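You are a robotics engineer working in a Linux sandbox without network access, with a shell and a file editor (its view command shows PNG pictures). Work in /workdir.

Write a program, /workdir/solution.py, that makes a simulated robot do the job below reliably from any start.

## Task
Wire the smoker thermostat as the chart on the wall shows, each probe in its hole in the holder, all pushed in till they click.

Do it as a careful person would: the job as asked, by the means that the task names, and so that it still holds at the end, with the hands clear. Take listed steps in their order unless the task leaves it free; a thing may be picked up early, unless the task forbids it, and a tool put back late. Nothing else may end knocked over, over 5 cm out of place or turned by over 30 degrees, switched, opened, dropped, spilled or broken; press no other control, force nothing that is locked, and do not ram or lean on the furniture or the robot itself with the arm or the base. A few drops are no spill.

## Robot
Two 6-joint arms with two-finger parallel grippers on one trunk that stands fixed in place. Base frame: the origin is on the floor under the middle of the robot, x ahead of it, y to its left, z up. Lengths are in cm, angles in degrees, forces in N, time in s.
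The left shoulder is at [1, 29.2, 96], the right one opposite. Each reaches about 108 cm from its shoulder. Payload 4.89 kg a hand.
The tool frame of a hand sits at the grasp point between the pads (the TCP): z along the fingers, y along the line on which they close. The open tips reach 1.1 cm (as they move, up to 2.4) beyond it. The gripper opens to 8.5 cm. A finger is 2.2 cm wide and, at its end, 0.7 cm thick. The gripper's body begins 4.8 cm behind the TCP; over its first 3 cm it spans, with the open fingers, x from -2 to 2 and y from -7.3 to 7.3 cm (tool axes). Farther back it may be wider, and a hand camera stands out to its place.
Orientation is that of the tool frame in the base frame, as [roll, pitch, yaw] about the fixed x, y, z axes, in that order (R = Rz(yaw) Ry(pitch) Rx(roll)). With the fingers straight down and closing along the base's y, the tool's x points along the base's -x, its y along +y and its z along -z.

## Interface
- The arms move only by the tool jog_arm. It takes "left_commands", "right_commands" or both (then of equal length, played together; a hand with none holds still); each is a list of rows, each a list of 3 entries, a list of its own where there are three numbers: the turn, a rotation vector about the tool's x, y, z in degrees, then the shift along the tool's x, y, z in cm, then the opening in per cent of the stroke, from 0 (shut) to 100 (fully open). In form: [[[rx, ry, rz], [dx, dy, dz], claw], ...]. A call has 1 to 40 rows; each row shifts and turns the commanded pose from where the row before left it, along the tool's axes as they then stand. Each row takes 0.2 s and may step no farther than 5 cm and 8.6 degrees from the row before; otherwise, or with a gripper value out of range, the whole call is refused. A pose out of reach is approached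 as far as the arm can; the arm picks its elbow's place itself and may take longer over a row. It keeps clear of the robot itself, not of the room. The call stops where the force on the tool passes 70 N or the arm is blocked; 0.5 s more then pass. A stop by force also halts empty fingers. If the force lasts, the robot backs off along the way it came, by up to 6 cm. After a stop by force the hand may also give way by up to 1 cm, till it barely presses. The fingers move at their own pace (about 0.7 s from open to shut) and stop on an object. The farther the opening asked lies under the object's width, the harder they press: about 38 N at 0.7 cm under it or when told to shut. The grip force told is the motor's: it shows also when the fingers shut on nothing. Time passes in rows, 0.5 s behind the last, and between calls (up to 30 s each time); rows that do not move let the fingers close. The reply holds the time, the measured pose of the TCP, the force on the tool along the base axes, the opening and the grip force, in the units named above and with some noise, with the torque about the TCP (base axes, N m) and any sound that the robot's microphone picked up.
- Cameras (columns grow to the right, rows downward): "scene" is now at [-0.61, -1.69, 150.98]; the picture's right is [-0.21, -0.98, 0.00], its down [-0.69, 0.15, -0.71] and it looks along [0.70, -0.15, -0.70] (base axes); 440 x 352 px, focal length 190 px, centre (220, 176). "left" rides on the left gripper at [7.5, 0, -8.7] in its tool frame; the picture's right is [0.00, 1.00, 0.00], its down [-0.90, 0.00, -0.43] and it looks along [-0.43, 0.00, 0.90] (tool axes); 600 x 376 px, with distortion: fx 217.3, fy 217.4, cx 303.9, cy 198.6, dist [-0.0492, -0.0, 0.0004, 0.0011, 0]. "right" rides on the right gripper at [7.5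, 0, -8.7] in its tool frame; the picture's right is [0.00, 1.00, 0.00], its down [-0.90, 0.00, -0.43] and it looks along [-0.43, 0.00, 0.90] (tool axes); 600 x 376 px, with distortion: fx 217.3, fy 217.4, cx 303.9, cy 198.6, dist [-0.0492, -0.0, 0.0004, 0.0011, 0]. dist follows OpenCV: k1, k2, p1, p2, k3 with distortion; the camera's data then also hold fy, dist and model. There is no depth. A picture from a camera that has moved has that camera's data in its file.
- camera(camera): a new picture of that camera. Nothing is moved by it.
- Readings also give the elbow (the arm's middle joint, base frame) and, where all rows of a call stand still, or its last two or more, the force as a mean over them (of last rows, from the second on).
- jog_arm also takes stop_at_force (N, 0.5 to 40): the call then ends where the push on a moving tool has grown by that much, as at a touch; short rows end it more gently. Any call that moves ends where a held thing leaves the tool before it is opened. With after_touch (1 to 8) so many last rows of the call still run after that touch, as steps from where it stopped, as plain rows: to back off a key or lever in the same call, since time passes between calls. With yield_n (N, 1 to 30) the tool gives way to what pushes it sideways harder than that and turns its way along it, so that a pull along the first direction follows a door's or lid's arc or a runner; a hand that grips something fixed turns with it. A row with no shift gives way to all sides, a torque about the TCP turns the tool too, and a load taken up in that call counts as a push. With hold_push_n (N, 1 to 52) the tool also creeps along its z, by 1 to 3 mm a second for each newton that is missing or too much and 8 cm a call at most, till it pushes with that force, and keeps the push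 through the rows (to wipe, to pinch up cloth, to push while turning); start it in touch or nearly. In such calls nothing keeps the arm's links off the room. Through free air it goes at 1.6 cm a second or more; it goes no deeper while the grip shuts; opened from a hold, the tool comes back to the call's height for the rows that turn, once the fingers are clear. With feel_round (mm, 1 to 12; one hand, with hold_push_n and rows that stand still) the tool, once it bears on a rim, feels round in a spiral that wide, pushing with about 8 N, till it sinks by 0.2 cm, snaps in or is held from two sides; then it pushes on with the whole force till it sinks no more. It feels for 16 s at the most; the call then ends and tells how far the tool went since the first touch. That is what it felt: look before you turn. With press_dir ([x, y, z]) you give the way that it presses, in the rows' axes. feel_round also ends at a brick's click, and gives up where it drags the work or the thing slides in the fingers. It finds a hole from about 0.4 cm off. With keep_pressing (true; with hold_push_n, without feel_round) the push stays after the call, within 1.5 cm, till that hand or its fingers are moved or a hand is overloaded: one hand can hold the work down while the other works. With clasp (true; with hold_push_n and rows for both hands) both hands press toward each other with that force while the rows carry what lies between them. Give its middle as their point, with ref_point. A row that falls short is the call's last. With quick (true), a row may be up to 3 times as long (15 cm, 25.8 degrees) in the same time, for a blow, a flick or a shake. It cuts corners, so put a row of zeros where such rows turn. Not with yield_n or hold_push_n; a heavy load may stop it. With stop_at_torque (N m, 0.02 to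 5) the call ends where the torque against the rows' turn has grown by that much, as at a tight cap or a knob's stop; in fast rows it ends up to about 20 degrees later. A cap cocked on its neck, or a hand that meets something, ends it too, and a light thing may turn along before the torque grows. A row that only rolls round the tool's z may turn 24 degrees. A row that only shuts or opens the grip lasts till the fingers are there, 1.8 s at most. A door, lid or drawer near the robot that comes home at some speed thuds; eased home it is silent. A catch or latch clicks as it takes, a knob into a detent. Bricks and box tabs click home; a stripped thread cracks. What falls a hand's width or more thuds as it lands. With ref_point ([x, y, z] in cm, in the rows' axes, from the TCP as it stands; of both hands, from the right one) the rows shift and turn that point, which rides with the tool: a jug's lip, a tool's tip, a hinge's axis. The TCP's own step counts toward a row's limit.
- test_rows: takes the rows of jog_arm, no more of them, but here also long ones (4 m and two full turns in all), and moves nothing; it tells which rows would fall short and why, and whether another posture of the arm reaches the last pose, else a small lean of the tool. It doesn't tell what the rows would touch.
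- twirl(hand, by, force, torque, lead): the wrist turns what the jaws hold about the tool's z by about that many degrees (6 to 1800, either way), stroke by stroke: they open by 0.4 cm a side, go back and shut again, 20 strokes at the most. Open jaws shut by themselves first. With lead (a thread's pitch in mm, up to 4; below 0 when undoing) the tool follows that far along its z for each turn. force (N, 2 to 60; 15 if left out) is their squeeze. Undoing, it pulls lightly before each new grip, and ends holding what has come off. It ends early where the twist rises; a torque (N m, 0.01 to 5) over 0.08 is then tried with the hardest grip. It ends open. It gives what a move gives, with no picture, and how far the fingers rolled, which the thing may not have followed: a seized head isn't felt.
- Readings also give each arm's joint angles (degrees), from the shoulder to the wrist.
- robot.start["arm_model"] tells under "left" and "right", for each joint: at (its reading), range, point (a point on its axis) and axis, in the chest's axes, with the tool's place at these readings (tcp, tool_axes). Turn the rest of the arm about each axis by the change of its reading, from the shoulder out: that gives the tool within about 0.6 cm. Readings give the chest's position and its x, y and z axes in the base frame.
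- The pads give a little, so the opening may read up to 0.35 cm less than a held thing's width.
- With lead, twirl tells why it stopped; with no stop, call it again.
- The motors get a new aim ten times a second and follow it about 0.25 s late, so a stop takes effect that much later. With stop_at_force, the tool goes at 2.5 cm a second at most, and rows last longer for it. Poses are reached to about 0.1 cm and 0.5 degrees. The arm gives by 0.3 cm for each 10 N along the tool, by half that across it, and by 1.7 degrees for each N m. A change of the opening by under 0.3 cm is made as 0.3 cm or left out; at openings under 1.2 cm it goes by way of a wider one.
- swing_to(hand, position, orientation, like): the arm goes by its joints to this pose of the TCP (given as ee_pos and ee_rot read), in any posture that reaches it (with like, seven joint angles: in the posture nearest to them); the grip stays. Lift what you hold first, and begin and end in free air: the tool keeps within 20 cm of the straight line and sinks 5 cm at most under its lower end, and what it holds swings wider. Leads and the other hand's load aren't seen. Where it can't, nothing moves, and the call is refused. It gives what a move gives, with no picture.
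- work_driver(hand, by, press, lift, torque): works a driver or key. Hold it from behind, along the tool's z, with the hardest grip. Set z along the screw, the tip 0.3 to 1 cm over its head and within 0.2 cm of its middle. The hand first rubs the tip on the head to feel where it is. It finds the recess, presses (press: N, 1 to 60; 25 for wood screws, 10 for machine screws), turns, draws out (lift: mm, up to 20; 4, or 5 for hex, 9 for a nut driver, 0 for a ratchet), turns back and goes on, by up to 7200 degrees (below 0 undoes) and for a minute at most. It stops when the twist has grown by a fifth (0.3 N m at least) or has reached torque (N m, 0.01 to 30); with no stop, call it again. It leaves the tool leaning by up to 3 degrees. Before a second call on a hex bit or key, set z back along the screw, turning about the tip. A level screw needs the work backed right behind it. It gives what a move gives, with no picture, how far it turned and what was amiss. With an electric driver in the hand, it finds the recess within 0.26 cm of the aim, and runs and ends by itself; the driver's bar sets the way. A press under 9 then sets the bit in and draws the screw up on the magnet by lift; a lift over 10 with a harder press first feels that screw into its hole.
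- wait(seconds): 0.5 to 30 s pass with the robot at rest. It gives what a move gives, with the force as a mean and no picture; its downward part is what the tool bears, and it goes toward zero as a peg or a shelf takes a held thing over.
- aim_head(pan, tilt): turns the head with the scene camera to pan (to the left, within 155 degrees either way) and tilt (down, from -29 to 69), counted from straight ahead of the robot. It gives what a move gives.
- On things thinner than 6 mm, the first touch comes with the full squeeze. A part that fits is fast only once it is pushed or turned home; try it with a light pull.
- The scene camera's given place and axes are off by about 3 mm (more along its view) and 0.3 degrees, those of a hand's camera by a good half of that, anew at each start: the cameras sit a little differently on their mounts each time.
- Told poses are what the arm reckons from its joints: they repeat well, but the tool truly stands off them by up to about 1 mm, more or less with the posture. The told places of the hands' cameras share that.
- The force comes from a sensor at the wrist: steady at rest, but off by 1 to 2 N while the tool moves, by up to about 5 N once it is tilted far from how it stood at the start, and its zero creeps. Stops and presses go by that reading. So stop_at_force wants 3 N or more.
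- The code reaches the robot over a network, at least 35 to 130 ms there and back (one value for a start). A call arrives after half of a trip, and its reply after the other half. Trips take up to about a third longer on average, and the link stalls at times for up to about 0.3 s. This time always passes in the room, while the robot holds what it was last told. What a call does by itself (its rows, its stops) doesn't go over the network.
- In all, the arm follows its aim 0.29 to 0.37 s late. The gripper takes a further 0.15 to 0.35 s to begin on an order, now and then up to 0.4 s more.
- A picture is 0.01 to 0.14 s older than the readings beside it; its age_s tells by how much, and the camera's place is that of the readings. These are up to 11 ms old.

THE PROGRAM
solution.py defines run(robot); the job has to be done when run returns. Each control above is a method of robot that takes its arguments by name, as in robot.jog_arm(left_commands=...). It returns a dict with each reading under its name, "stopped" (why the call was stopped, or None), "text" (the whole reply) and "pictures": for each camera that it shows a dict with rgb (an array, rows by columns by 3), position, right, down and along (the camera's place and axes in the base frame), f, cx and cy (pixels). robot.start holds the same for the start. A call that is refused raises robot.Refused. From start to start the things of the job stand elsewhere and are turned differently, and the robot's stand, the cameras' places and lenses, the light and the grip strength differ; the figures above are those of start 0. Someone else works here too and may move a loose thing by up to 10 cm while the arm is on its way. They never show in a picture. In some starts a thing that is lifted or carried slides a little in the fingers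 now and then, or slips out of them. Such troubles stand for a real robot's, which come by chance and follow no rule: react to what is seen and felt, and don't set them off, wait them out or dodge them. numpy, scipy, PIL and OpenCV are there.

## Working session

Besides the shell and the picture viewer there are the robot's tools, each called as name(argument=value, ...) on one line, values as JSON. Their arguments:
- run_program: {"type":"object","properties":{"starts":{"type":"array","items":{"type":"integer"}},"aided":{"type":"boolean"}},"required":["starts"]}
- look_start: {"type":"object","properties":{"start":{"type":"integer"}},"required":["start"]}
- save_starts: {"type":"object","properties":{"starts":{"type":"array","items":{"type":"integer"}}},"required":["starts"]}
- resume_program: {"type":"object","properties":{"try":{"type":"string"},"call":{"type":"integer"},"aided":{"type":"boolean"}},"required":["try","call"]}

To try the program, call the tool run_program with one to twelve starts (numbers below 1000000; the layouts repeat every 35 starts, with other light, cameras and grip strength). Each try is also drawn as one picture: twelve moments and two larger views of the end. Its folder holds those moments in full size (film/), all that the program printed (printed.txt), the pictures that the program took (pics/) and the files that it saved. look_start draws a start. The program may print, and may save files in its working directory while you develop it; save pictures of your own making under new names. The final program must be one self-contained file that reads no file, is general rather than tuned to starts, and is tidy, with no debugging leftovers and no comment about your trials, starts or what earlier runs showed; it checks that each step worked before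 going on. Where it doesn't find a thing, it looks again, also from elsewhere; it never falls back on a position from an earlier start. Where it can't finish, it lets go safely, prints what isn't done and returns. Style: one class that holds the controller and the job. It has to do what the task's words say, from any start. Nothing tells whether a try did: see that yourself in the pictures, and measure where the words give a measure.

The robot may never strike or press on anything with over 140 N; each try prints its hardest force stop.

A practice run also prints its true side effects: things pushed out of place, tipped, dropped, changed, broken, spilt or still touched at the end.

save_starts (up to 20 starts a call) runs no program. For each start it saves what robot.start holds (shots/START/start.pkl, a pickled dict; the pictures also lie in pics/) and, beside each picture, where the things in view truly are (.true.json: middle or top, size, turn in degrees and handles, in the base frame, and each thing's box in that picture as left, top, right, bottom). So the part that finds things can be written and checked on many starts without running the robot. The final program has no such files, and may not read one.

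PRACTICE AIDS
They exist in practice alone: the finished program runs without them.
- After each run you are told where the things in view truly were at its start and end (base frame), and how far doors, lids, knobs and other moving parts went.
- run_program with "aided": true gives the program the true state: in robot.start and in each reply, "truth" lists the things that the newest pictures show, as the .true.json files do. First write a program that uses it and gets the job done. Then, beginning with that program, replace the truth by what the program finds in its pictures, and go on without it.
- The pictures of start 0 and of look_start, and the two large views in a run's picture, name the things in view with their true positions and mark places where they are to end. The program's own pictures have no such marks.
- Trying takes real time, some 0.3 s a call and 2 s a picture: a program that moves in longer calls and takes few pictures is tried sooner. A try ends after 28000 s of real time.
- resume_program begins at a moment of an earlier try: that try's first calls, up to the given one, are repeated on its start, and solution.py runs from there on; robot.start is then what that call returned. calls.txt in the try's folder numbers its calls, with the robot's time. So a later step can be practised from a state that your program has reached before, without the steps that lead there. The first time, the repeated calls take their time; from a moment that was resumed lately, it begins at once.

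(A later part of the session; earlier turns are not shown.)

```bash
cd /workdir && wc -l main.py && sed -n 1,420p main.py
```

```text
1095 main.py
"""Wire the smoker thermostat as the chart on the wall shows.

Lengths are in cm, angles in degrees, forces in N. Once the row of devices is found, all
geometry is in the bench frame: its origin lies on the bench top under the PIT socket,
x points into the sockets, y to the left and z up.
"""
from functools import partial
from itertools import product
from types import SimpleNamespace

import cv2
import numpy as np
from scipy.optimize import least_squares
from scipy.spatial.transform import Rotation


class ThermostatWiring:
    # The wall chart: each lead's thermostat socket and its other socket, in working order.
    CHART = {"blue": ("FLAT", "HOLDER C"), "red": ("PIT", "HOLDER B"), "yellow": ("POINT", "HOLDER A"),
             "white": ("FAN", "BLOWER"), "black": ("POWER", "BATTERY")}

    # The sockets: place along the row of devices, and length of the pin that each one takes.
    BARREL, JACK, PROBE = 1.0, 1.4, 5.0
    SOCKETS = {"BATTERY": (26.0, BARREL), "BLOWER": (15.8, BARREL), "POWER": (7.6, BARREL), "FAN": (3.8, BARREL),
               "PIT": (0.0, JACK), "FLAT": (-3.8, JACK), "POINT": (-7.6, JACK),
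               "HOLDER A": (-14.0, PROBE), "HOLDER B": (-18.2, PROBE), "HOLDER C": (-22.4, PROBE)}
    SOCKET_HEIGHT = 5.0
    BENCH_HEIGHT = 74.0

    # Where the two ends of a lead may wait, to the right of all sockets, as (x, y, heading).
    SIDING = (-5.5, -31.5, -25.0), (-6.5, -26.5, -10.0)

    # Fixed things to keep clear of, each as its lowest and highest corner.
    DEVICES = [((0, 21.7, 0), (9.7, 30.2, 8.5)), ((0, 11.3, 0), (12, 20.2, 12)), ((3, 13, 0), (9, 18.5, 16)),
               ((0, -10, 0), (13, 10, 12)), ((0, -24.8, 0), (9.7, -11.8, 8.5))]
    BENCH = ((-26.3, -53, -9), (20.5, 35.3, 9))
    DOORWAY = [((-199, -99, -99), (99, -56, 199)), ((-199, -99, -99), (-38, -44, 199))]
    ROOM = DOORWAY + [((21.5, -99, -99), (99, 99, 199)), ((-45, 39, 0), (22, 99, 5))]

    # The arm's thickness at twelve places from the elbow to the wrist and at the last two joints.
    ARM_RADII = np.array([7.0, *[5.2] * 8, 7.6, 8.2, 8.2, 6.0, 6.0])
    ARM_MARGIN = 1.0

    # A lead's end, measured from the middle of its handle: boot, handle and pin in a line.
    HANDLE, HANDLE_RADIUS, BOOT, BOOT_RADIUS = 1.5, 0.68, 1.0, 0.36
    CABLE_LENGTH, CABLE_RADIUS = 30.0, 0.19

    PROBE_SIGN = 0.065      # least contrast of a probe's rod against the wood
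    MAP_STEP = 1 / 6        # grid of the maps of the bench that are made from pictures

    # The gripper.
    STROKE, FINGER_REACH = 8.5, 2.46
    TILTS = 15.0, 8.0       # forward leans of the fingers with which a plug can be pushed in
    SLANTS = [*product([*TILTS, 0.0, -12.0, 30.0], [0.0]), *product([0.0, 20.0], [-13.0, 13.0])]   # forward, sideways
    GRIP_BACK = 0.25        # the pads sit this far behind the handle's middle
    CAMERA = np.array([7.5, 0.0, -8.7])
    HOVER, CARRY, CLEAR, CRUISE = 7.0, 9.0, 15.5, 21.0

    # Forces at which a move ends: in transit, at a touch, trying a pin, and pushing a plug home.
    GUARD, TOUCH, POKE, PUSH = 6.0, 5.0, 9.0, 30.0

    # Where to try the pin (y, z) round a socket's place. A plug sits askew in the fingers mostly by tipping,
    # so the pin is raised and lowered by turning it about a point this far behind its tip.
    SEARCH = [(0, 0), (0, 0.27), (0, -0.27), (0, 0.52), (0.25, 0), (-0.25, 0), (0, -0.52), (0, 0.8)]
    PIVOT = 6.75

    def __init__(self, robot):
        self.robot = robot
        self.state = robot.start
        self.arms = robot.start["arm_model"]
        self.chest = np.array(robot.start["chest position"]), np.array(robot.start["chest axes"]).T
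        self.origin, self.axes = np.array([0.0, 0.0, self.BENCH_HEIGHT]), np.eye(3)
        self.aim = {hand: self.pose(hand) for hand in self.arms}
        self.opening = dict.fromkeys(self.arms, self.STROKE)
        self.camera_shift = dict.fromkeys(self.arms, 0.0)
        self.socket_shifts = []
        self.working = None
        self.seated, self.doubtful = set(), set()
        self.clicked = False
        self.random = np.random.default_rng(0)

    # ------------------------------------------------------------------ moving

    @staticmethod
    def attitude(heading, tilt, lean=0.0):
        """Fingers down, leaning by tilt toward the heading and by lean to the side, with the hand camera trailing."""
        return Rotation.from_euler("yxz", [180 - tilt, lean, heading], degrees=True).as_matrix()

    @staticmethod
    def heading_of(rotation):
        return np.degrees(np.arctan2(-rotation[0, 1], rotation[1, 1]))

    @staticmethod
    def direction(heading, pitch=0.0):
        heading, pitch = np.radians([heading, pitch])
        return np.array([np.cos(heading) * np.cos(pitch), np.sin(heading) * np.cos(pitch), np.sin(pitch)])

    @staticmethod
    def wrap(angle):
        return (angle + 180.0) % 360.0 - 180.0

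    def pose(self, hand):
        turn = Rotation.from_euler("xyz", self.state[hand + "_ee_rot"], degrees=True).as_matrix()
        return (np.array(self.state[hand + "_ee_pos"]) - self.origin) @ self.axes, self.axes.T @ turn

    def jog(self, hand, steps, **options):
        """Play (turn, shift) steps with the present opening; tells whether they ran to their end."""
        claw = 100 * self.opening[hand] / self.STROKE
        rows = [[list(map(float, turn)), list(map(float, shift)), claw] for turn, shift in steps]
        for first in range(0, len(rows), 40):
            self.state = self.robot.jog_arm(**{hand + "_commands": rows[first:first + 40]}, **options)
            heard = str(self.state.get("heard"))
            self.clicked |= "snap" in heard or "click" in heard
            # A snagged cable may have loosened any plug that is in.
            if "pop" in heard or self.state["stopped"] and options in ({}, {"stop_at_force": self.GUARD}):
                self.doubtful |= self.seated
            if self.state["stopped"]:
                self.aim[hand] = self.pose(hand)
                return False
        return True

    def move(self, hand, position, rotation=None, guard=None, step=3.0):
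        """Go straight, swerving only to keep the arm off the door frame; a guard ends it at that force."""
        start, frame = self.aim[hand]
        rotation = frame if rotation is None else rotation
        turn = Rotation.from_matrix(frame.T @ rotation).as_rotvec(degrees=True)
        count = int(max(np.linalg.norm(position - start) / step, np.linalg.norm(turn) / (4 if guard else 7))) + 1
        steps, last, swerve = [], start, np.zeros(3)
        for point in np.linspace(start, position, count + 1)[1:]:
            turned = frame @ Rotation.from_rotvec(turn / count, degrees=True).as_matrix()
            posture = self.posture(hand, point + swerve, turned)
            if posture:
                lack = self.ARM_MARGIN - self.arm_clearance(posture[1], self.DOORWAY)
                swerve[1] = max(0.0, swerve[1] + np.clip(1.3 * lack, -1.5, 1.5))
            steps.append((turn / count, frame.T @ (point + swerve - last)))
            last, frame = point + swerve, turned
        if not self.jog(hand, steps, **({"stop_at_force": guard} if guard else {})):
            return False
        # The pose told scatters round the commanded one, so the aim follows it only in part.
        reached, frame = self.pose(hand)
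        miss, twist = reached - position, Rotation.from_matrix(frame @ rotation.T).as_rotvec()
        gain = 0.3 if np.linalg.norm(miss) < 0.25 and np.linalg.norm(twist) < 0.02 else 1.0
        self.aim[hand] = position + gain * miss, Rotation.from_rotvec(gain * twist).as_matrix() @ rotation
        return np.linalg.norm(miss) < 1.0 + swerve[1]

    def shift(self, hand, by, **options):
        return self.move(hand, self.aim[hand][0] + by, **options)

    def set_opening(self, hand, opening):
        if opening != self.opening[hand]:
            self.opening[hand] = opening
            self.jog(hand, [(np.zeros(3), np.zeros(3))])

    def rise(self, hand):
        """Take the hand up, and a little away from the devices, till it is over them."""
        for _ in range(4):
            x, _, z = self.aim[hand][0]
            if z > self.CLEAR - 1:
                return
            if not self.shift(hand, [np.clip(-4.5 - x, -2, 0), 0, self.CLEAR - z], guard=self.GUARD):
                self.give_way(hand)

    def give_way(self, hand):
        """Follow the pull of a cable that has caught on the hand, as far as there is room."""
        pull = np.array(self.state[hand + "_contact_force"]) @ self.axes * [1, 1, 0]
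        position, rotation = self.aim[hand]
        if np.linalg.norm(pull) > 1.5:
            position = position + 2 * pull / np.linalg.norm(pull)
            if self.hand_clearance(position, rotation, self.state[hand + "_opening"]) > 0.3:
                self.move(hand, position, guard=self.GUARD)

    def travel(self, hand, position, rotation):
        """Take the empty hand to a pose, going over the devices and with the other hand out of the way."""
        if self.working not in (None, hand):
            self.park(self.working)
        self.working = hand
        self.rise(hand)
        start, frame = self.aim[hand]
        above = np.array([position[0], position[1], max(position[2], self.CLEAR)])
        headings = self.heading_of(frame), self.heading_of(rotation)
        if np.ptp(headings) > 170:
            self.move(hand, (start + above) / 2, self.attitude(np.mean(headings), 5))
        if not self.move(hand, above, rotation):
            return False
        return above[2] == position[2] or self.move(hand, position, guard=self.TOUCH)

    def park(self, hand):
        self.rise(hand)
        place = np.array([50.0, 32.0, 107.0] if hand == "left" else [42.0, -32.0, 109.0])
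        self.move(hand, (place - self.origin) @ self.axes, self.attitude(0, 0))
        self.working = None

    # ------------------------------------------------------------------ reach and clearance

    def chain(self, hand, angles):
        """The tool's pose, and a point on each joint's axis and that axis, in the chest's frame."""
        arm = self.arms[hand]
        points, axes = np.array(arm["point"]), np.array(arm["axis"])
        turns = Rotation.from_rotvec(axes * (angles - arm["at"])[:, None], degrees=True).as_matrix()
        frame, offset = np.eye(3), np.zeros(3)
        for joint, turn in enumerate(turns):
            point = points[joint].copy()
            points[joint], axes[joint] = frame @ point + offset, frame @ axes[joint]
            offset, frame = offset + frame @ (point - turn @ point), frame @ turn
        return frame @ arm["tcp"] + offset, frame @ np.transpose(arm["tool_axes"]), points, axes

    def posture(self, hand, position, rotation):
        """Joint angles and joint places for a pose, or None if the arm doesn't reach it with ease."""
        chest, chest_axes = self.chest
        goal = (self.axes @ position + self.origin - chest) @ chest_axes
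        goal_frame = chest_axes.T @ self.axes @ rotation
        heading = self.heading_of(goal_frame)
        angles = np.array([10.0, 40.0, 0.0, 80.0, 125.0, 90.0, 10 + (heading if hand == "left" else -heading)])
        for _ in range(25):
            tool, frame, points, axes = self.chain(hand, angles)
            error = np.r_[goal - tool, 30 * Rotation.from_matrix(goal_frame @ frame.T).as_rotvec()]
            if np.linalg.norm(error) < 0.1:
                low, high = np.transpose(self.arms[hand]["range"])
                if angles[3] < 22 or np.any((low < high) & ((angles < low + 4) | (angles > high - 4))):
                    return None
                return angles, (points @ chest_axes.T + chest - self.origin) @ self.axes
            jacobian = np.vstack([np.cross(axes, tool - points).T, 30 * axes.T])
            change = np.degrees(np.linalg.solve(jacobian.T @ jacobian + 0.5 * np.eye(7), jacobian.T @ error))
            angles = angles + change * min(1.0, 20 / np.abs(change).max())
        return None

    def outline(self, z, opening):
        """Half the gripper's size along the tool's x and y at the tool's z."""
        levels, gap = [-24, -14, -8.5, -7.8, -5.5, -3, -1.4, 0.5, self.FINGER_REACH], opening / 2
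        return (np.interp(z, levels, [5, 4, 3.8, 2, 2, 1.9, 1.4, 1.1, 1.1]),
                np.interp(z, levels, [5, 4, 6.3, *[6.3 + gap / 4] * 2, gap + 3.8, gap + 1.9, gap + 1.2, gap + 0.7]))

    def hull(self, opening):
        """Points on the gripper and its camera, in the tool's frame."""
        z = np.r_[np.linspace(self.FINGER_REACH, -9, 13), -11, -14, -19, -24]
        deep, wide = self.outline(z, opening)
        sides = [np.c_[i * deep, j * wide, z] for i, j in product((-1, 0, 1), (-1, -0.5, 0, 0.5, 1))]
        return np.vstack([*sides, list(product((6, 10), (-2.5, 2.5), (-7.5, -13)))])

    @staticmethod
    def distance(points, boxes):
        """Each point's distance from the nearest box, below zero inside one."""
        low, high = np.transpose(np.array(boxes, float), (1, 0, 2))
        out = np.maximum(low - points[:, None], points[:, None] - high)
        return (np.linalg.norm(np.maximum(out, 0), axis=2) + np.minimum(out.max(2), 0)).min(1)

    def seated_plugs(self):
        return [((-4.5, y - 0.7, 4.2), (0, y + 0.7, 5.7)) for y, _ in map(self.SOCKETS.get, self.seated)]

    def hand_clearance(self, position, rotation, opening):
        points = self.hull(opening) @ rotation.T + position
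        return self.distance(points, self.DEVICES + self.ROOM + self.seated_plugs()).min()

    def arm_clearance(self, joints, boxes):
        links = np.vstack([np.linspace(joints[3], joints[4], 12), joints[5:]])
        return (self.distance(links, boxes) - self.ARM_RADII).min()

    def arm_cost(self, hand, position, rotation):
        """How strained the arm is at a pose; infinite if it is out of reach or too near the room."""
        posture = self.posture(hand, position, rotation)
        room = self.arm_clearance(posture[1], self.ROOM + self.DEVICES) if posture else 0.0
        if room < self.ARM_MARGIN + 0.3:
            return np.inf
        return max(0.0, 3.0 - room) + max(0.0, 50 - posture[0][3]) / 8

    # ------------------------------------------------------------------ pictures

    def look(self, hand):
        """A picture of the hand's camera, with the camera's and the tool's pose in the bench frame."""
        picture = self.robot.camera(camera=hand)["pictures"][hand]
        return SimpleNamespace(
            log=np.log(cv2.GaussianBlur(picture["rgb"].astype(np.float32), (0, 0), 0.7) + 6),
            eye=(picture["position"] - self.origin) @ self.axes + self.camera_shift[hand] * self.pose(hand)[1][:, 1],
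            frame=np.array([picture["right"], picture["down"], picture["along"]]) @ self.axes,
            lens=np.array([[picture["f"], 0, picture["cx"]], [0, picture.get("fy", picture["f"]), picture["cy"]],
                           [0, 0, 1.0]]),
            dist=np.array(picture.get("dist", np.zeros(5)), float), tool=self.pose(hand),
            opening=self.state[hand + "_opening"])

    @staticmethod
    def project(view, points):
        x, y, z = np.moveaxis((points - view.eye) @ view.frame.T, -1, 0)
        x, y = x / np.maximum(z, 1e-3), y / np.maximum(z, 1e-3)
        k1, k2, p1, p2, k3 = view.dist
        r = np.minimum(x * x + y * y, 5.0)
        scale = 1 + r * (k1 + r * (k2 + r * k3))
        x, y = x * scale + 2 * p1 * x * y + p2 * (r + 2 * x * x), y * scale + p1 * (r + 2 * y * y) + 2 * p2 * x * y
        return x * view.lens[0, 0] + view.lens[0, 2], y * view.lens[1, 1] + view.lens[1, 2]

    @staticmethod
    def rays(view, u, v):
        flat = cv2.undistortPoints(np.c_[u, v].astype(float)[:, None], view.lens, view.dist)[:, 0]
        rays = np.c_[flat, np.ones(len(flat))] @ view.frame
        return rays / np.linalg.norm(rays, axis=1, keepdims=True)

    def sample(self, view, layer, points):
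        """A picture layer's values at a two-dimensional array of points."""
        u, v = self.project(view, points)
        return cv2.remap(layer, u.astype(np.float32), v.astype(np.float32), cv2.INTER_LINEAR)

    def visible(self, view, points):
        """Which points lie in the picture and not behind the gripper."""
        u, v = self.project(view, points)
        seen = (u > 1) & (v > 1) & (u < view.log.shape[1] - 2) & (v < view.log.shape[0] - 2)
        position, rotation = view.tool
        eye, sight = (view.eye - position) @ rotation, (points - view.eye) @ rotation
        for plane in (2.0, 1.1, 0.0, -1.1):
            share = (plane - eye[0]) / np.minimum(sight[..., 0], -1e-6)
            y, z = np.abs(eye[1] + share * sight[..., 1]), eye[2] + share * sight[..., 2]
            deep, wide = self.outline(z, view.opening)
            gap = (y < view.opening / 2 - 0.25) & (z > -3.6)
            seen &= (share > 1) | (z > self.FINGER_REACH + 0.3) | (y > wide + 0.4) | (deep < plane) | gap
        return seen

    @staticmethod
    def raster(x, y, z):
        return np.squeeze(np.stack(np.meshgrid(x, y, z, indexing="ij"), -1))

    def centre_camera(self, hand, view):
        """Correct the camera's sideways place on the hand, so that the two fingers mirror each other."""
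        position, rotation = view.tool
        fingers = self.raster(1.1, np.linspace(-8, 8, 801), np.arange(-3, 1.3, 0.1)) @ rotation.T + position
        light = self.sample(view, view.log[..., 1], fingers)
        edges = np.gradient(np.minimum(light, np.percentile(light, 10) + 1.2), axis=0)
        steps = np.arange(-60, 61)
        shift = -0.01 * steps[np.argmin([np.sum(edges * np.roll(edges[::-1], step, 0)) for step in steps])]
        self.camera_shift[hand] += shift
        view.eye = view.eye + shift * rotation[:, 1]
        return view

    def open_bench(self, view, screens):
        """The pixels that show the bench top or what is on it, rather than the gripper or one of the screens."""
        rows, columns = np.indices(view.log.shape[:2])
        rays = self.rays(view, columns.ravel(), rows.ravel())
        points = view.eye + rays * (view.eye[2] - self.HANDLE_RADIUS) / np.maximum(-rays[:, 2:], 1e-3)
        seen = self.visible(view, points) & (self.distance(points, [self.BENCH]) < 0)
        for low, high in screens:
            planes = (np.array([np.subtract(low, 0.25), np.add(high, 0.25)])[:, None] - view.eye) / (rays + 1e-9)
            seen &= planes.min(0).max(1) > planes.max(0).min(1)
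        return seen.reshape(rows.shape).astype(np.float32)

    def classify(self, view, with_seated=False):
        """Add to the view how much each pixel looks like each lead, judged against the wood round it."""
        view.bench = self.open_bench(view, self.DEVICES + ([] if with_seated else self.seated_plugs()))
        red, green, blue = np.moveaxis(view.log, -1, 0)
        features = np.dstack([red - green, blue - green, view.log.max(2)])
        off = features - np.median(features[view.bench > 0], axis=0)
        wood = view.bench * (np.abs(off[..., 0]) < 0.09) * (np.abs(off[..., 1] + 0.03) < 0.15) * (off[..., 2] > -1.5)
        near = cv2.GaussianBlur(off * wood[..., None], (0, 0), 9) / (cv2.GaussianBlur(wood, (0, 0), 9) + 1e-4)[..., None]
        a, b, light = np.moveaxis(off - near, -1, 0)

        def ramp(value, low, high):
            return np.clip((value - low) / (high - low), 0, 1).astype(np.float32) * view.bench

        plain = ramp(a, -0.45, -0.33) * ramp(a, 0.2, 0.08) * ramp(b, 0.68, 0.54) * ramp(b, -0.25, -0.1)
        view.grey = np.clip(b, -0.1, 0.4).astype(np.float32) * plain
        view.dark = plain * ramp(light, -0.3, -0.75)
        sheen = ramp(b - a, 0.28, 0.4) * cv2.morphologyEx(view.dark, cv2.MORPH_CLOSE, np.ones((9, 9)))
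        # Unless it is sharpened, a thin blue cable blurs with the wood into the hue of a white one.
        sharp = b + 2 * (b - cv2.GaussianBlur(b, (0, 0), 1.5))
        view.paint = {"red": ramp(a, 0.12, 0.5), "blue": ramp(sharp, 0.45, 0.7), "yellow": ramp(b, -0.1, -0.42),
                      "white": plain * ramp(b - a, 0.14, 0.42) * ramp(light, -0.35, -0.12),
                      "black": np.maximum(view.dark * ramp(b - a, 0.03, 0.25), sheen)}
        view.clutter = np.max(list(view.paint.values()), axis=0)
        return view

    @staticmethod
    def foreign(view, colour):
        """How much each pixel looks like a coloured lead other than this one."""
        return np.max([view.paint[other] for other in ("red", "blue", "yellow") if other != colour], axis=0)

    def unveiled(self, view, colour):
        """A colour's layer, filled in from round about where another lead hides what is under it."""
        bare = 1 - cv2.dilate((self.foreign(view, colour) > 0.4).astype(np.float32), np.ones((3, 3)))
        around = cv2.GaussianBlur(view.paint[colour] * bare, (0, 0), 3) / (cv2.GaussianBlur(bare, (0, 0), 3) + 1e-2)
        return np.where(bare > 0, view.paint[colour], around)

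    # ------------------------------------------------------------------ finding the sockets

    def find_battery(self, view):
        """The middle of the green battery's lower front edge, or None."""
        red, green, blue = np.moveaxis(view.log, -1, 0)
        mask = ((green - red > 0.03) & (green - blue > 0.2) & (green > 3.3)).astype(np.uint8)
        count, labels, stats, _ = cv2.connectedComponentsWithStats(cv2.morphologyEx(mask, cv2.MORPH_OPEN, np.ones((3, 3))))
        blobs = [labels == label for label in range(1, count) if stats[label, cv2.CC_STAT_AREA] > 150]
        for blob in sorted(blobs, key=lambda blob: -np.mean((green - red)[blob])):
            rays = self.rays(view, *np.nonzero(blob)[::-1])
            if rays[:, 2].max() > -0.1:
                continue
            foot, top = (view.eye + rays * (height - view.eye[2]) / rays[:, 2:] for height in (0.0, 8.5))
            front, back = np.percentile(foot[:, 0], 0.5), np.percentile(top[:, 0], 99.5)
            right, left = np.percentile(foot[foot[:, 0] < front + 2, 1], [1, 99])
            if 6.0 < left - right < 11 and 5.0 < back - front < 13:
                return np.array([front, (left + right) / 2, 0.0])
        return None

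    def find_holes(self, view):
        """Rays to the dark round spots on the device fronts."""
        scale = 20
        face = self.raster(0.0, np.arange(-30, 34, 1 / scale), self.SOCKET_HEIGHT + np.arange(-3.5, 3.5, 1 / scale))
        light = cv2.GaussianBlur(self.sample(view, view.log[..., 1], face), (0, 0), 0.1 * scale)
        turns = np.radians(np.arange(0, 360, 30))
        ring = [np.roll(light, np.round(0.7 * scale * np.array([np.cos(t), np.sin(t)])).astype(int), (0, 1)) for t in turns]
        spot = np.min(ring, axis=0) - light - (np.max(ring, axis=0) - np.min(ring, axis=0)) / 2
        clear = cv2.erode(self.visible(view, face).astype(np.uint8), np.ones((19, 19)), borderValue=0)
        holes = []
        for i, j in np.argwhere((spot == cv2.dilate(spot, np.ones((21, 21)))) & (spot > 0.08) & (clear > 0)):
            patch = np.s_[i - 9:i + 10, j - 9:j + 10]
            depth = light[patch].max() - light[patch]
            weight = np.maximum(depth - depth[9, 9] / 2, 0)
            holes.append(np.tensordot(weight, face[patch]) / weight.sum() - view.eye)
        return np.reshape([hole / np.linalg.norm(hole) for hole in holes], (-1, 3))

    def socket_place(self, name):
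        return np.array([0.0, self.SOCKETS[name][0], self.SOCKET_HEIGHT])

    def anchors(self, colour):
        """The places of the sockets that a lead is already in."""
        return [self.socket_place(name) for name in self.CHART[colour] if name in self.seated]
```

```bash
cd /workdir && sed -n 420,800p main.py
```

```text
    def fit_sockets(self, views):
        """Shift and turn of the row of sockets that explain the holes in the views, or None."""
        sockets = np.array([self.socket_place(name) for name in self.SOCKETS])
        found = [(view.eye, ray) for view in views for ray in self.find_holes(view)]
        if len(found) < 6:
            return None
        eyes, rays = map(np.array, zip(*found))

        def misses(guess):
            turn = Rotation.from_euler("z", guess[3], degrees=True).as_matrix()
            along = rays @ turn
            start = (eyes - guess[:3]) @ turn
            gaps = (start - along * start[:, :1] / along[:, :1])[:, None, 1:] - sockets[:, 1:]
            return gaps[np.arange(len(gaps)), np.linalg.norm(gaps, axis=2).argmin(1)]

        guess = min(((0.3 * x, 0.3 * y, 0, 0) for x, y in product(range(-8, 9), range(-6, 7))),
                    key=lambda guess: np.minimum(np.linalg.norm(misses(guess), axis=1), 0.7).sum())
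        guess = least_squares(lambda guess: misses(guess).ravel(), guess, loss="cauchy", f_scale=0.08).x
        matched = np.linalg.norm(misses(guess), axis=1) < 0.2
        return guess if matched.sum() >= 6 and abs(guess[2]) < 0.8 else None

    def socket_views(self, hand, back):
        self.set_opening(hand, self.STROKE)
        for y in (21.0, 6.0) if hand == "left" else (-2.0, -16.0):
            if self.travel(hand, np.array([-back, y, 10.5]), self.attitude(0, 28)):
                yield self.centre_camera(hand, self.look(hand))

    def reframe(self, change):
        """Shift the bench frame by x and y and turn it by the last entry of the change."""
        self.origin = self.origin + self.axes @ [change[0], change[1], 0]
        self.axes = self.axes @ Rotation.from_euler("z", change[-1], degrees=True).as_matrix()
        self.aim = {hand: self.pose(hand) for hand in self.arms}

    def locate(self):
        """Set the bench frame: roughly by the green battery, then by the sockets themselves."""
        for x, y in ((58, 8), (54, 22), (54, -4), (45, 10)):
            self.travel("left", np.array([x, y, self.BENCH_HEIGHT + 27]) - self.origin, self.attitude(0, 25))
            battery = self.find_battery(self.look("left"))
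            if battery is None:
                continue
            self.reframe(battery - [0, self.SOCKETS["BATTERY"][0], 0])
            fit = self.fit_sockets(self.socket_views("left", 11.0))
            if fit is None:
                continue
            self.reframe(fit)
            # The other hand's camera errs in its own way, so the mean of the two is the better guess.
            fit = self.fit_sockets(self.socket_views("right", 9.0))
            if fit is not None:
                self.reframe(fit / 2)
            return
        raise RuntimeError("the sockets were not found")

    # ------------------------------------------------------------------ finding the ends of a lead

    def bench_map(self, centre, reach, height):
        """A grid of points at a height over the bench that takes in all within reach of the centre."""
        x = np.arange(max(centre[0] - reach - 4, -33), min(centre[0] + reach + 4, 21), self.MAP_STEP)
        y = np.arange(max(centre[1] - reach - 4, -56), min(centre[1] + reach + 4, 46), self.MAP_STEP)
        return self.raster(x, y, height)

    def band(self, heading, first, last, inner, outer):
        """A filter for a bench map: the mean over a strip on either side of a line with that heading."""
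        dx, dy = np.mgrid[-24:25, -24:25] * self.MAP_STEP
        cos, sin, _ = self.direction(heading)
        along, across = dx * cos + dy * sin, np.abs(dy * cos - dx * sin)
        inside = (along > first) & (along < last) & (across >= inner) & (across < outer)
        return inside / inside.sum()

    def peaks(self, bench, scores, centre, reach, least):
        """Cells of a bench map where scores, given for every ten degrees, peak; with the heading, best first."""
        best, flat = np.max(scores, axis=0), bench.reshape(-1, 3)
        free = (self.distance(flat, self.DEVICES) > 0.3) & (np.linalg.norm(flat[:, :2] - centre[:2], axis=1) < reach)
        best *= (free & (self.distance(flat, [self.BENCH]) < 0)).reshape(best.shape)
        cells = map(tuple, np.argwhere((best == cv2.dilate(best, np.ones((13, 13)))) & (best > least)))
        headings = self.wrap(10.0 * np.argmax(scores, axis=0))
        return [(cell, headings[cell]) for cell in sorted(cells, key=lambda cell: -best[cell])]

    def spot_ends(self, view, colour, centre, reach):
        """Rough places and headings of that colour's handles within reach of the centre."""
        bench = self.bench_map(centre, reach, self.HANDLE_RADIUS)
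        paint, dark = (self.sample(view, layer, bench) for layer in (self.unveiled(view, colour), view.dark))
        scores = []
        for heading in range(0, 360, 10):
            band = partial(self.band, heading)
            body = (band(-1.4, 1.4, 0, 0.55) - 0.8 * band(-1.4, 1.4, 0.95, 1.4) - 0.25 * band(1.9, 3.0, 0, 0.5)
                    + 0.15 * band(-3.8, -2.7, 0, 0.25))
            boot = 0.3 * band(-2.4, -1.6, 0, 0.3) - 0.15 * band(1.6, 2.4, 0, 0.3)
            scores.append(cv2.filter2D(paint, -1, body) + cv2.filter2D(dark, -1, boot))
        return [SimpleNamespace(colour=colour, place=bench[cell], heading=heading, pitch=0.0)
                for cell, heading in self.peaks(bench, scores, centre, reach, 0.45)[:4]]

    def cover(self, eye, rays, place, axis, blur):
        """How far the handle, the boot and the start of the cable each fill the pixels with these rays."""
        cos = rays @ axis
        sin = np.sqrt(np.maximum(1 - cos ** 2, 1e-4))
        across = np.abs(np.cross(rays, axis) @ (eye - place)) / sin
        along = ((eye - place) @ axis - cos * (rays @ (eye - place))) / sin

        def rod(first, last, radius):
            cap = np.abs(cos) * np.sqrt(np.maximum(radius ** 2 - across ** 2, 1e-3))
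            past = np.abs(along - sin * (first + last) / 2) - sin * (last - first) / 2 - cap
            return (1 - np.tanh((across - radius) / blur)) * (1 - np.tanh(past / blur)) / 4

        rear = -self.HANDLE - self.BOOT
        handle, boot = rod(-self.HANDLE, self.HANDLE, self.HANDLE_RADIUS), rod(rear, -self.HANDLE, self.BOOT_RADIUS)
        cable = rod(rear - 0.8, rear, self.CABLE_RADIUS)
        if (eye - place) @ axis < -self.HANDLE:
            return handle * (1 - boot) * (1 - cable), boot * (1 - cable), cable
        return handle, boot * (1 - handle), cable * (1 - boot) * (1 - handle)

    def refine(self, end, views):
        """Fit the end's outline to the views; with one view it is taken to lie flat."""
        patches = []
        for view in views:
            depth = np.linalg.norm(end.place - view.eye)
            (u, v), radius = self.project(view, end.place), int(4.0 * view.lens[0, 0] / depth)
            rows, columns = np.mgrid[-radius:radius + 1, -radius:radius + 1].reshape(2, -1) + [[int(v)], [int(u)]]
            rays = self.rays(view, columns, rows)
            wanted = np.sum(self.cover(view.eye, rays, end.place, self.direction(end.heading), 0.45), axis=0) > 0.03
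            wanted &= view.bench[rows.clip(0, len(view.bench) - 1), columns.clip(0, len(view.bench.T) - 1)] > 0
            pixels = rows[wanted], columns[wanted]
            patches.append((view.eye, rays[wanted], self.unveiled(view, end.colour)[pixels], view.dark[pixels],
                            1.2 * depth / view.lens[0, 0]))
        stiffness = 100.0 if len(views) == 1 else 0.5

        def misfit(guess):
            errors = [stiffness * np.array([4 * (guess[2] - self.HANDLE_RADIUS), guess[4] / 4])]
            for eye, rays, paint, dark, blur in patches:
                handle, boot, cable = self.cover(eye, rays, guess[:3], self.direction(*guess[3:]), blur)
                if end.colour == "black":
                    errors.append(handle + boot + cable - paint)
                else:
                    errors += [handle + cable - paint, 0.5 * (boot - dark) * (1 - handle)]
            return np.concatenate(errors)

        fit = least_squares(misfit, [*end.place, end.heading, end.pitch], x_scale=[1, 1, 1, 20, 20], max_nfev=20).x
        match = 1.0
        for eye, rays, paint, _, blur in patches:
            handle, boot, cable = self.cover(eye, rays, fit[:3], self.direction(*fit[3:]), blur)
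            inside, outside = handle > 0.7, handle + boot + cable < 0.05
            match = min(match, paint[inside].mean() - paint[outside].mean() if inside.sum() > 40 and outside.any() else 0.0)
        if len(views) == 1:
            fit[2], fit[4] = self.HANDLE_RADIUS, 0.0
        end = SimpleNamespace(colour=end.colour, place=fit[:3], heading=self.wrap(fit[3]), pitch=fit[4], match=match)
        end.long_pin = self.long_pin(views[-1], end)
        return end

    def long_pin(self, view, end):
        """How clearly a probe's thin grey rod stands out ahead of the handle."""
        along, across = np.linspace(3.2, 6.0, 12)[:, None, None], np.array([-0.6, 0.0, 0.6])[:, None]
        best = 0.0
        for heading in end.heading + np.arange(-8, 9):
            points = end.place + along * self.direction(heading, end.pitch) + across * self.direction(heading + 90)
            right, middle, left = self.sample(view, view.grey, points).T
            best = max(best, np.percentile(middle - np.minimum(left, right), 30))
        return best

    def find_ends(self, views, colour, centre, reach):
        ends = []
        for end in self.spot_ends(views[-1], colour, centre, reach):
            end = self.refine(end, views)
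            if end.match > 0.5 and all(np.linalg.norm(end.place - other.place) > 1.2 for other in ends):
                ends.append(end)
        return sorted(ends, key=lambda end: -end.match)

    def spot_cable(self, view, end):
        """Places on an end's cable, each with the cable's heading and how far behind the end it lies."""
        bench = self.bench_map(end.place, 16, self.CABLE_RADIUS)
        layer = np.maximum(self.unveiled(view, end.colour), view.dark * (end.colour == "black"))
        paint = self.sample(view, layer, bench)
        # The way from the boot is measured along the cable; where that doesn't show, it counts fivefold.
        rear = self.HANDLE + self.BOOT
        behind = rear + 5 * np.linalg.norm((bench - end.place + rear * self.direction(end.heading))[..., :2], axis=2)
        stride = 1.1 * self.MAP_STEP * np.clip(5 - 12 * paint, 1, 5)
        for _ in range(100):
            behind = np.minimum(behind, cv2.erode(behind, np.ones((3, 3))) + stride)
        spaced = (behind < 17) & (behind % 2 < 0.4) & (np.linalg.norm(bench - end.place, axis=2) > rear + 1.2)
        scores = [spaced * cv2.filter2D(paint, -1, self.band(turn, -1, 1, 0, 0.2) - self.band(turn, -1, 1, 0.4, 0.8))
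                  for turn in range(0, 180, 10)]
        return [(bench[cell], heading, behind[cell]) for cell, heading in self.peaks(bench, scores, end.place, 16, 0.25)]

    def survey(self, hand, x, y):
        self.travel(hand, np.array([x, y, self.CRUISE]), self.attitude(0, 3))
        return self.classify(self.look(hand))

    def look_down(self, hand, place):
        """A picture from straight above a place, in which cables that hang show where they are."""
        eye = np.array([min(place[0], -5.0), place[1], self.CRUISE + 7])
        poses = [(eye - rotation @ self.CAMERA, rotation) for rotation in (self.attitude(turn, 5) for turn in (0, 90, -90))]
        costs = [self.arm_cost(hand, *pose) + 9 * (pose[0][0] > 0) for pose in poses]
        self.travel(hand, *poses[np.argmin(np.add(costs, [0, 1, 1]))])
        return self.look(hand)

    def nearer_hand(self, y):
        return "left" if y + self.origin[1] > -4 else "right"

    def search(self, colour, count, failures):
        """Look from one place after another till that many loose ends of the lead are in view."""
        middle = np.mean([self.SOCKETS[name][0] for name in self.CHART[colour]])
        best = None, []
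        for x, y in np.roll([(-12, 0), (-3, -14), (-17, 13), (-17, -8), (-3, 20)], failures // 3 * 2, axis=0):
            y = np.clip(middle + y, -26, 34)
            view = self.survey(self.nearer_hand(y), x, y)
            ends = self.find_ends([view], colour, np.array([x, y]), 34)[:count]
            best = max(best, (view, ends), key=lambda found: len(found[1]))
            if len(ends) == count:
                break
        return best

    # ------------------------------------------------------------------ choosing a grip

    def share(self, view, layer, place, heading, along, across):
        """A picture layer's mean over a patch of bench that is given along and across a heading."""
        points = (np.array([place[0], place[1], 0.4]) + np.reshape(along, (-1, 1, 1)) * self.direction(heading)
                  + np.reshape(across, (-1, 1)) * self.direction(heading + 90))
        return np.mean(self.sample(view, layer, points))

    def grips(self, view, end):
        """Ways to take an end by its handle or cable, each with what speaks against it.

        The fingers come down at entry, along the end's axis, and slide from there to their place:
        that sweeps aside a loose cable which crosses the handle. A wired one would stay caught between them.
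        """
        handle = end.place - self.GRIP_BACK * self.direction(end.heading, end.pitch)
        holds = [(handle, end.heading, 0.0, skew, 0.0) for skew in (0, -15, 15, -40, 40)]
        holds += [(handle, end.heading, 0.0, 0, entry) for entry in (-2.5, -4.5, 3.0)]
        holds += [(*spot, skew, 0.0) for spot in self.spot_cable(view, end) for skew in (0, -45, 45)]
        pad, foreign = np.linspace(-1.3, 1.3, 11), self.foreign(view, end.colour)
        wired = np.max([view.paint[colour] * (colour != end.colour and bool(self.anchors(colour)))
                        for colour in self.CHART], axis=0)
        for (place, heading, behind, skew, entry), opening in product(holds, (2.2, 3.0, 4.2)):
            if not 2.2 + abs(skew) / 21 * (not behind) <= opening <= 3.0 + abs(skew) / 30:
                continue
            share, gap = partial(self.share, view, place=place, heading=heading + skew), opening / 2
            reach = self.CABLE_RADIUS if behind else self.HANDLE_RADIUS
            swept = np.linspace(min(reach + 0.35 + abs(skew) / 40, gap), gap + 0.9, 6)
            trouble = (20 * share(view.clutter, along=pad + entry, across=np.r_[-swept, swept])
                       + 10 * share(view.clutter, along=pad, across=np.r_[-swept, swept])
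                       + 20 * share(foreign, along=pad + entry, across=np.linspace(-1, 1, 9))
                       + min(15, 150 * share(wired, along=pad, across=np.linspace(-gap, gap, 13)))
                       + abs(skew) / 15 + abs(entry) / 4 + 0.5 * abs(opening - 3))
            for flip, (tilt, lean) in product((0, 180), [(3.0, 0.0)] if behind else self.SLANTS):
                pitch = 0.0 if behind else -end.pitch if flip else end.pitch
                rotation = self.attitude(heading + skew + flip, tilt + pitch, lean)
                lowest = np.abs(rotation[2]) @ [1.1, gap + 0.7, self.FINGER_REACH]
                depth = max((place[2] - lowest - 0.06) / rotation[2, 2], 1.6)
                if lean and depth > self.FINGER_REACH - 0.15:
                    continue
                direct = not (behind or flip or lean) and tilt in self.TILTS and abs(skew) < 20 and abs(pitch) < 30
                detour = 0 if direct else 8 + (2 + 0.25 * behind if behind else flip / 180 + abs(lean) / 4)
                yield SimpleNamespace(
                    end=end, place=place, behind=behind, flip=flip, tilt=tilt, pitch=pitch, opening=opening, direct=direct,
                    heading=self.wrap(heading + skew + flip), rotation=rotation, position=place - depth * rotation[:, 2],
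                    entry=entry * self.direction(heading), cost=trouble + detour + abs(tilt - self.TILTS[0]) / 12)

    def plan(self, view, choices, daring, hands):
        """The best grip for any of the (end, socket, cost) choices that an arm can carry out, or None."""
        options = []
        for end, socket, cost in choices:
            for grip in self.grips(view, end):
                grip.socket = socket
                grip.cost += cost / (1 + daring) + daring * self.random.random()
                options.append(grip)
        at_socket = {(hand, socket, tilt): self.arm_cost(hand, *self.seat_pose(socket, tilt))
                     for hand, (_, socket, _), tilt in product(hands, choices, self.TILTS)}
        best = None
        for grip in sorted(options, key=lambda grip: grip.cost):
            if best and grip.cost >= best.cost:
                break
            path = [grip.position + grip.entry + [0, 0, height] for height in np.linspace(0, self.HOVER, 4)]
            room = min(self.hand_clearance(position, grip.rotation, grip.opening) for position in [grip.position, *path])
            if room < 0.3:
                continue
            for hand in hands:
                cost = grip.cost + max(0.0, 1.0 - room) + 0.7 * (hand != self.working)
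                cost += max(self.arm_cost(hand, grip.position + [0, 0, height], grip.rotation) for height in (0, 13))
                direct = grip.direct and np.isfinite(at_socket[hand, grip.socket, grip.tilt])
                cost += at_socket[hand, grip.socket, grip.tilt] if direct else 8 * grip.direct
                if cost < (best.cost if best else np.inf):
                    best = SimpleNamespace(**{**vars(grip), "hand": hand, "cost": cost, "direct": direct})
        return best

    def choices(self, ends, sockets):
        """Each end with its socket and a cost: for a long way, and for laying its cable over the other end."""
        if len(sockets) == 1:
            pairs = product(ends, sockets)
        elif self.SOCKETS[sockets[1]][1] != self.PROBE:
            pairs = zip(sorted(ends, key=lambda end: end.place[1]), sockets)
        elif len(ends) == 2:
            pairs = zip(sorted(ends, key=lambda end: end.long_pin), sockets)
        else:
            pairs = [(end, sockets[int(end.long_pin > self.PROBE_SIGN)]) for end in ends]
        choices, pairs = [], list(pairs)
        for end, socket in pairs:
            y, goal, gap = end.place[1], self.SOCKETS[socket][0], np.inf
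            for other, other_socket in pairs:
                if other is not end:
                    tip = other.place + (self.HANDLE + self.SOCKETS[other_socket][1]) * self.direction(other.heading)
                    gap = np.min(np.sign(y - other.place[1]) * (goal - np.array([other.place[1], tip[1]])))
            choices.append((end, socket, abs(goal - y) / 10 + 1.5 * np.clip(6 - gap, 0, 15)))
        return choices

    # ------------------------------------------------------------------ handling

    def holding(self, hand):
        return 1.2 < self.state[hand + "_opening"] < 1.55

    def find_again(self, view, end, reach):
        """The end in another view, or None."""
        ends = self.find_ends([view], end.colour, end.place, reach)
        return min(ends, key=lambda seen: np.linalg.norm(seen.place - end.place), default=None)

    def approach(self, view, end, socket, grip, daring):
        """Choose the grip anew from straight above, then hover over it and check it; gives that grip or None."""
        hand, place = (grip.hand, grip.place) if grip else (self.nearer_hand(end.place[1]), end.place)
        above = self.classify(self.look_down(hand, place))
        seen = self.find_again(above, end, 2.0)
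        better = seen and self.plan(above, [(seen, socket, 0.0)], daring, list(self.arms))
        if better:
            view, end, grip = above, seen, better
        if not self.hover(grip):
            return None
        checked = self.check_grip(view, self.classify(self.look(grip.hand)), grip, daring)
        # An end that is half hidden may never pass the check, so after some failures the fingers try it anyway.
        grip = checked or (grip if daring else None)
        if grip:
            ahead = np.arange(2.2, self.SOCKETS[socket][1] + 2.0, 0.3)
            grip.covered = any(self.share(view, view.clutter, end.place, end.heading, along, [-0.9, -0.7, 0.7, 0.9]) > 0.3
                               for along in ahead)
        return grip

    def hover(self, grip):
        if grip:
            self.set_opening(grip.hand, grip.opening)
        return grip and self.travel(grip.hand, grip.position + [0, 0, self.HOVER], grip.rotation)

    def check_grip(self, view, close, grip, daring):
        """The grip as a close view bears it out or corrects it, or None."""
        end = grip.end
        if grip.behind:
            around = np.linspace(-0.5, 0.5, 5)
            return grip if self.share(close, close.paint[end.colour], grip.place, 0, around, around) > 0.1 else None
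        seen = self.find_again(close, end, 4.0)
        if seen is None:
            return None
        agree = np.linalg.norm(seen.place - end.place) < 0.9 and abs(self.wrap(seen.heading - end.heading)) < 12
        # The two views together show an end that its cable holds off the bench; a black one only roughly.
        raised = self.refine(end, [view, close])
        if raised.match > 0.5 and (raised.pitch < -6 or raised.place[2] > 1.1) and not (agree and end.colour == "black"):
            raised.place[2] = max(raised.place[2], self.HANDLE_RADIUS + self.HANDLE * abs(np.radians(raised.pitch)))
            grip = self.plan(view, [(raised, grip.socket, 0.0)], daring, [grip.hand])
            return grip if self.hover(grip) else None
        if not agree:
            return None
        change = (seen.place - end.place) / 2
        grip.place, grip.position = grip.place + change, grip.position + change
        return grip

    def pick(self, grip):
        """Close the fingers on the planned place; tells whether they hold something of the lead."""
        hand, landing = grip.hand, grip.position + grip.entry
        self.set_opening(hand, grip.opening)
        if not self.move(hand, landing + [0, 0, self.HOVER - 1.5], grip.rotation, guard=self.TOUCH):
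            return False
        self.move(hand, landing + [0, 0, 1.6], guard=self.TOUCH)
        if grip.entry.any():
            self.move(hand, landing + [0, 0, 0.2], guard=self.TOUCH, step=0.25)
            self.move(hand, grip.position + [0, 0, max(0.2, self.pose(hand)[0][2] - landing[2])], guard=self.TOUCH, step=0.4)
        self.move(hand, grip.position, guard=self.TOUCH, step=0.25)
        if np.linalg.norm(self.pose(hand)[0] - grip.position) > 0.6:
            return False
        self.set_opening(hand, 0.0)
        width = self.state[hand + "_opening"]
        if not (0.1 < width < 0.8 if grip.behind else 0.5 < width < grip.opening - 0.3) or self.wrong_colour(grip):
            self.set_opening(hand, grip.opening)
            return False
        # The pads centre the plug and line it up; the rest follows from where it lay.
        position, rotation = self.pose(hand)
        grip.held = (grip.place - position) @ rotation * [1, 0, 1]
        axis = self.direction(grip.heading, grip.pitch) @ rotation
```

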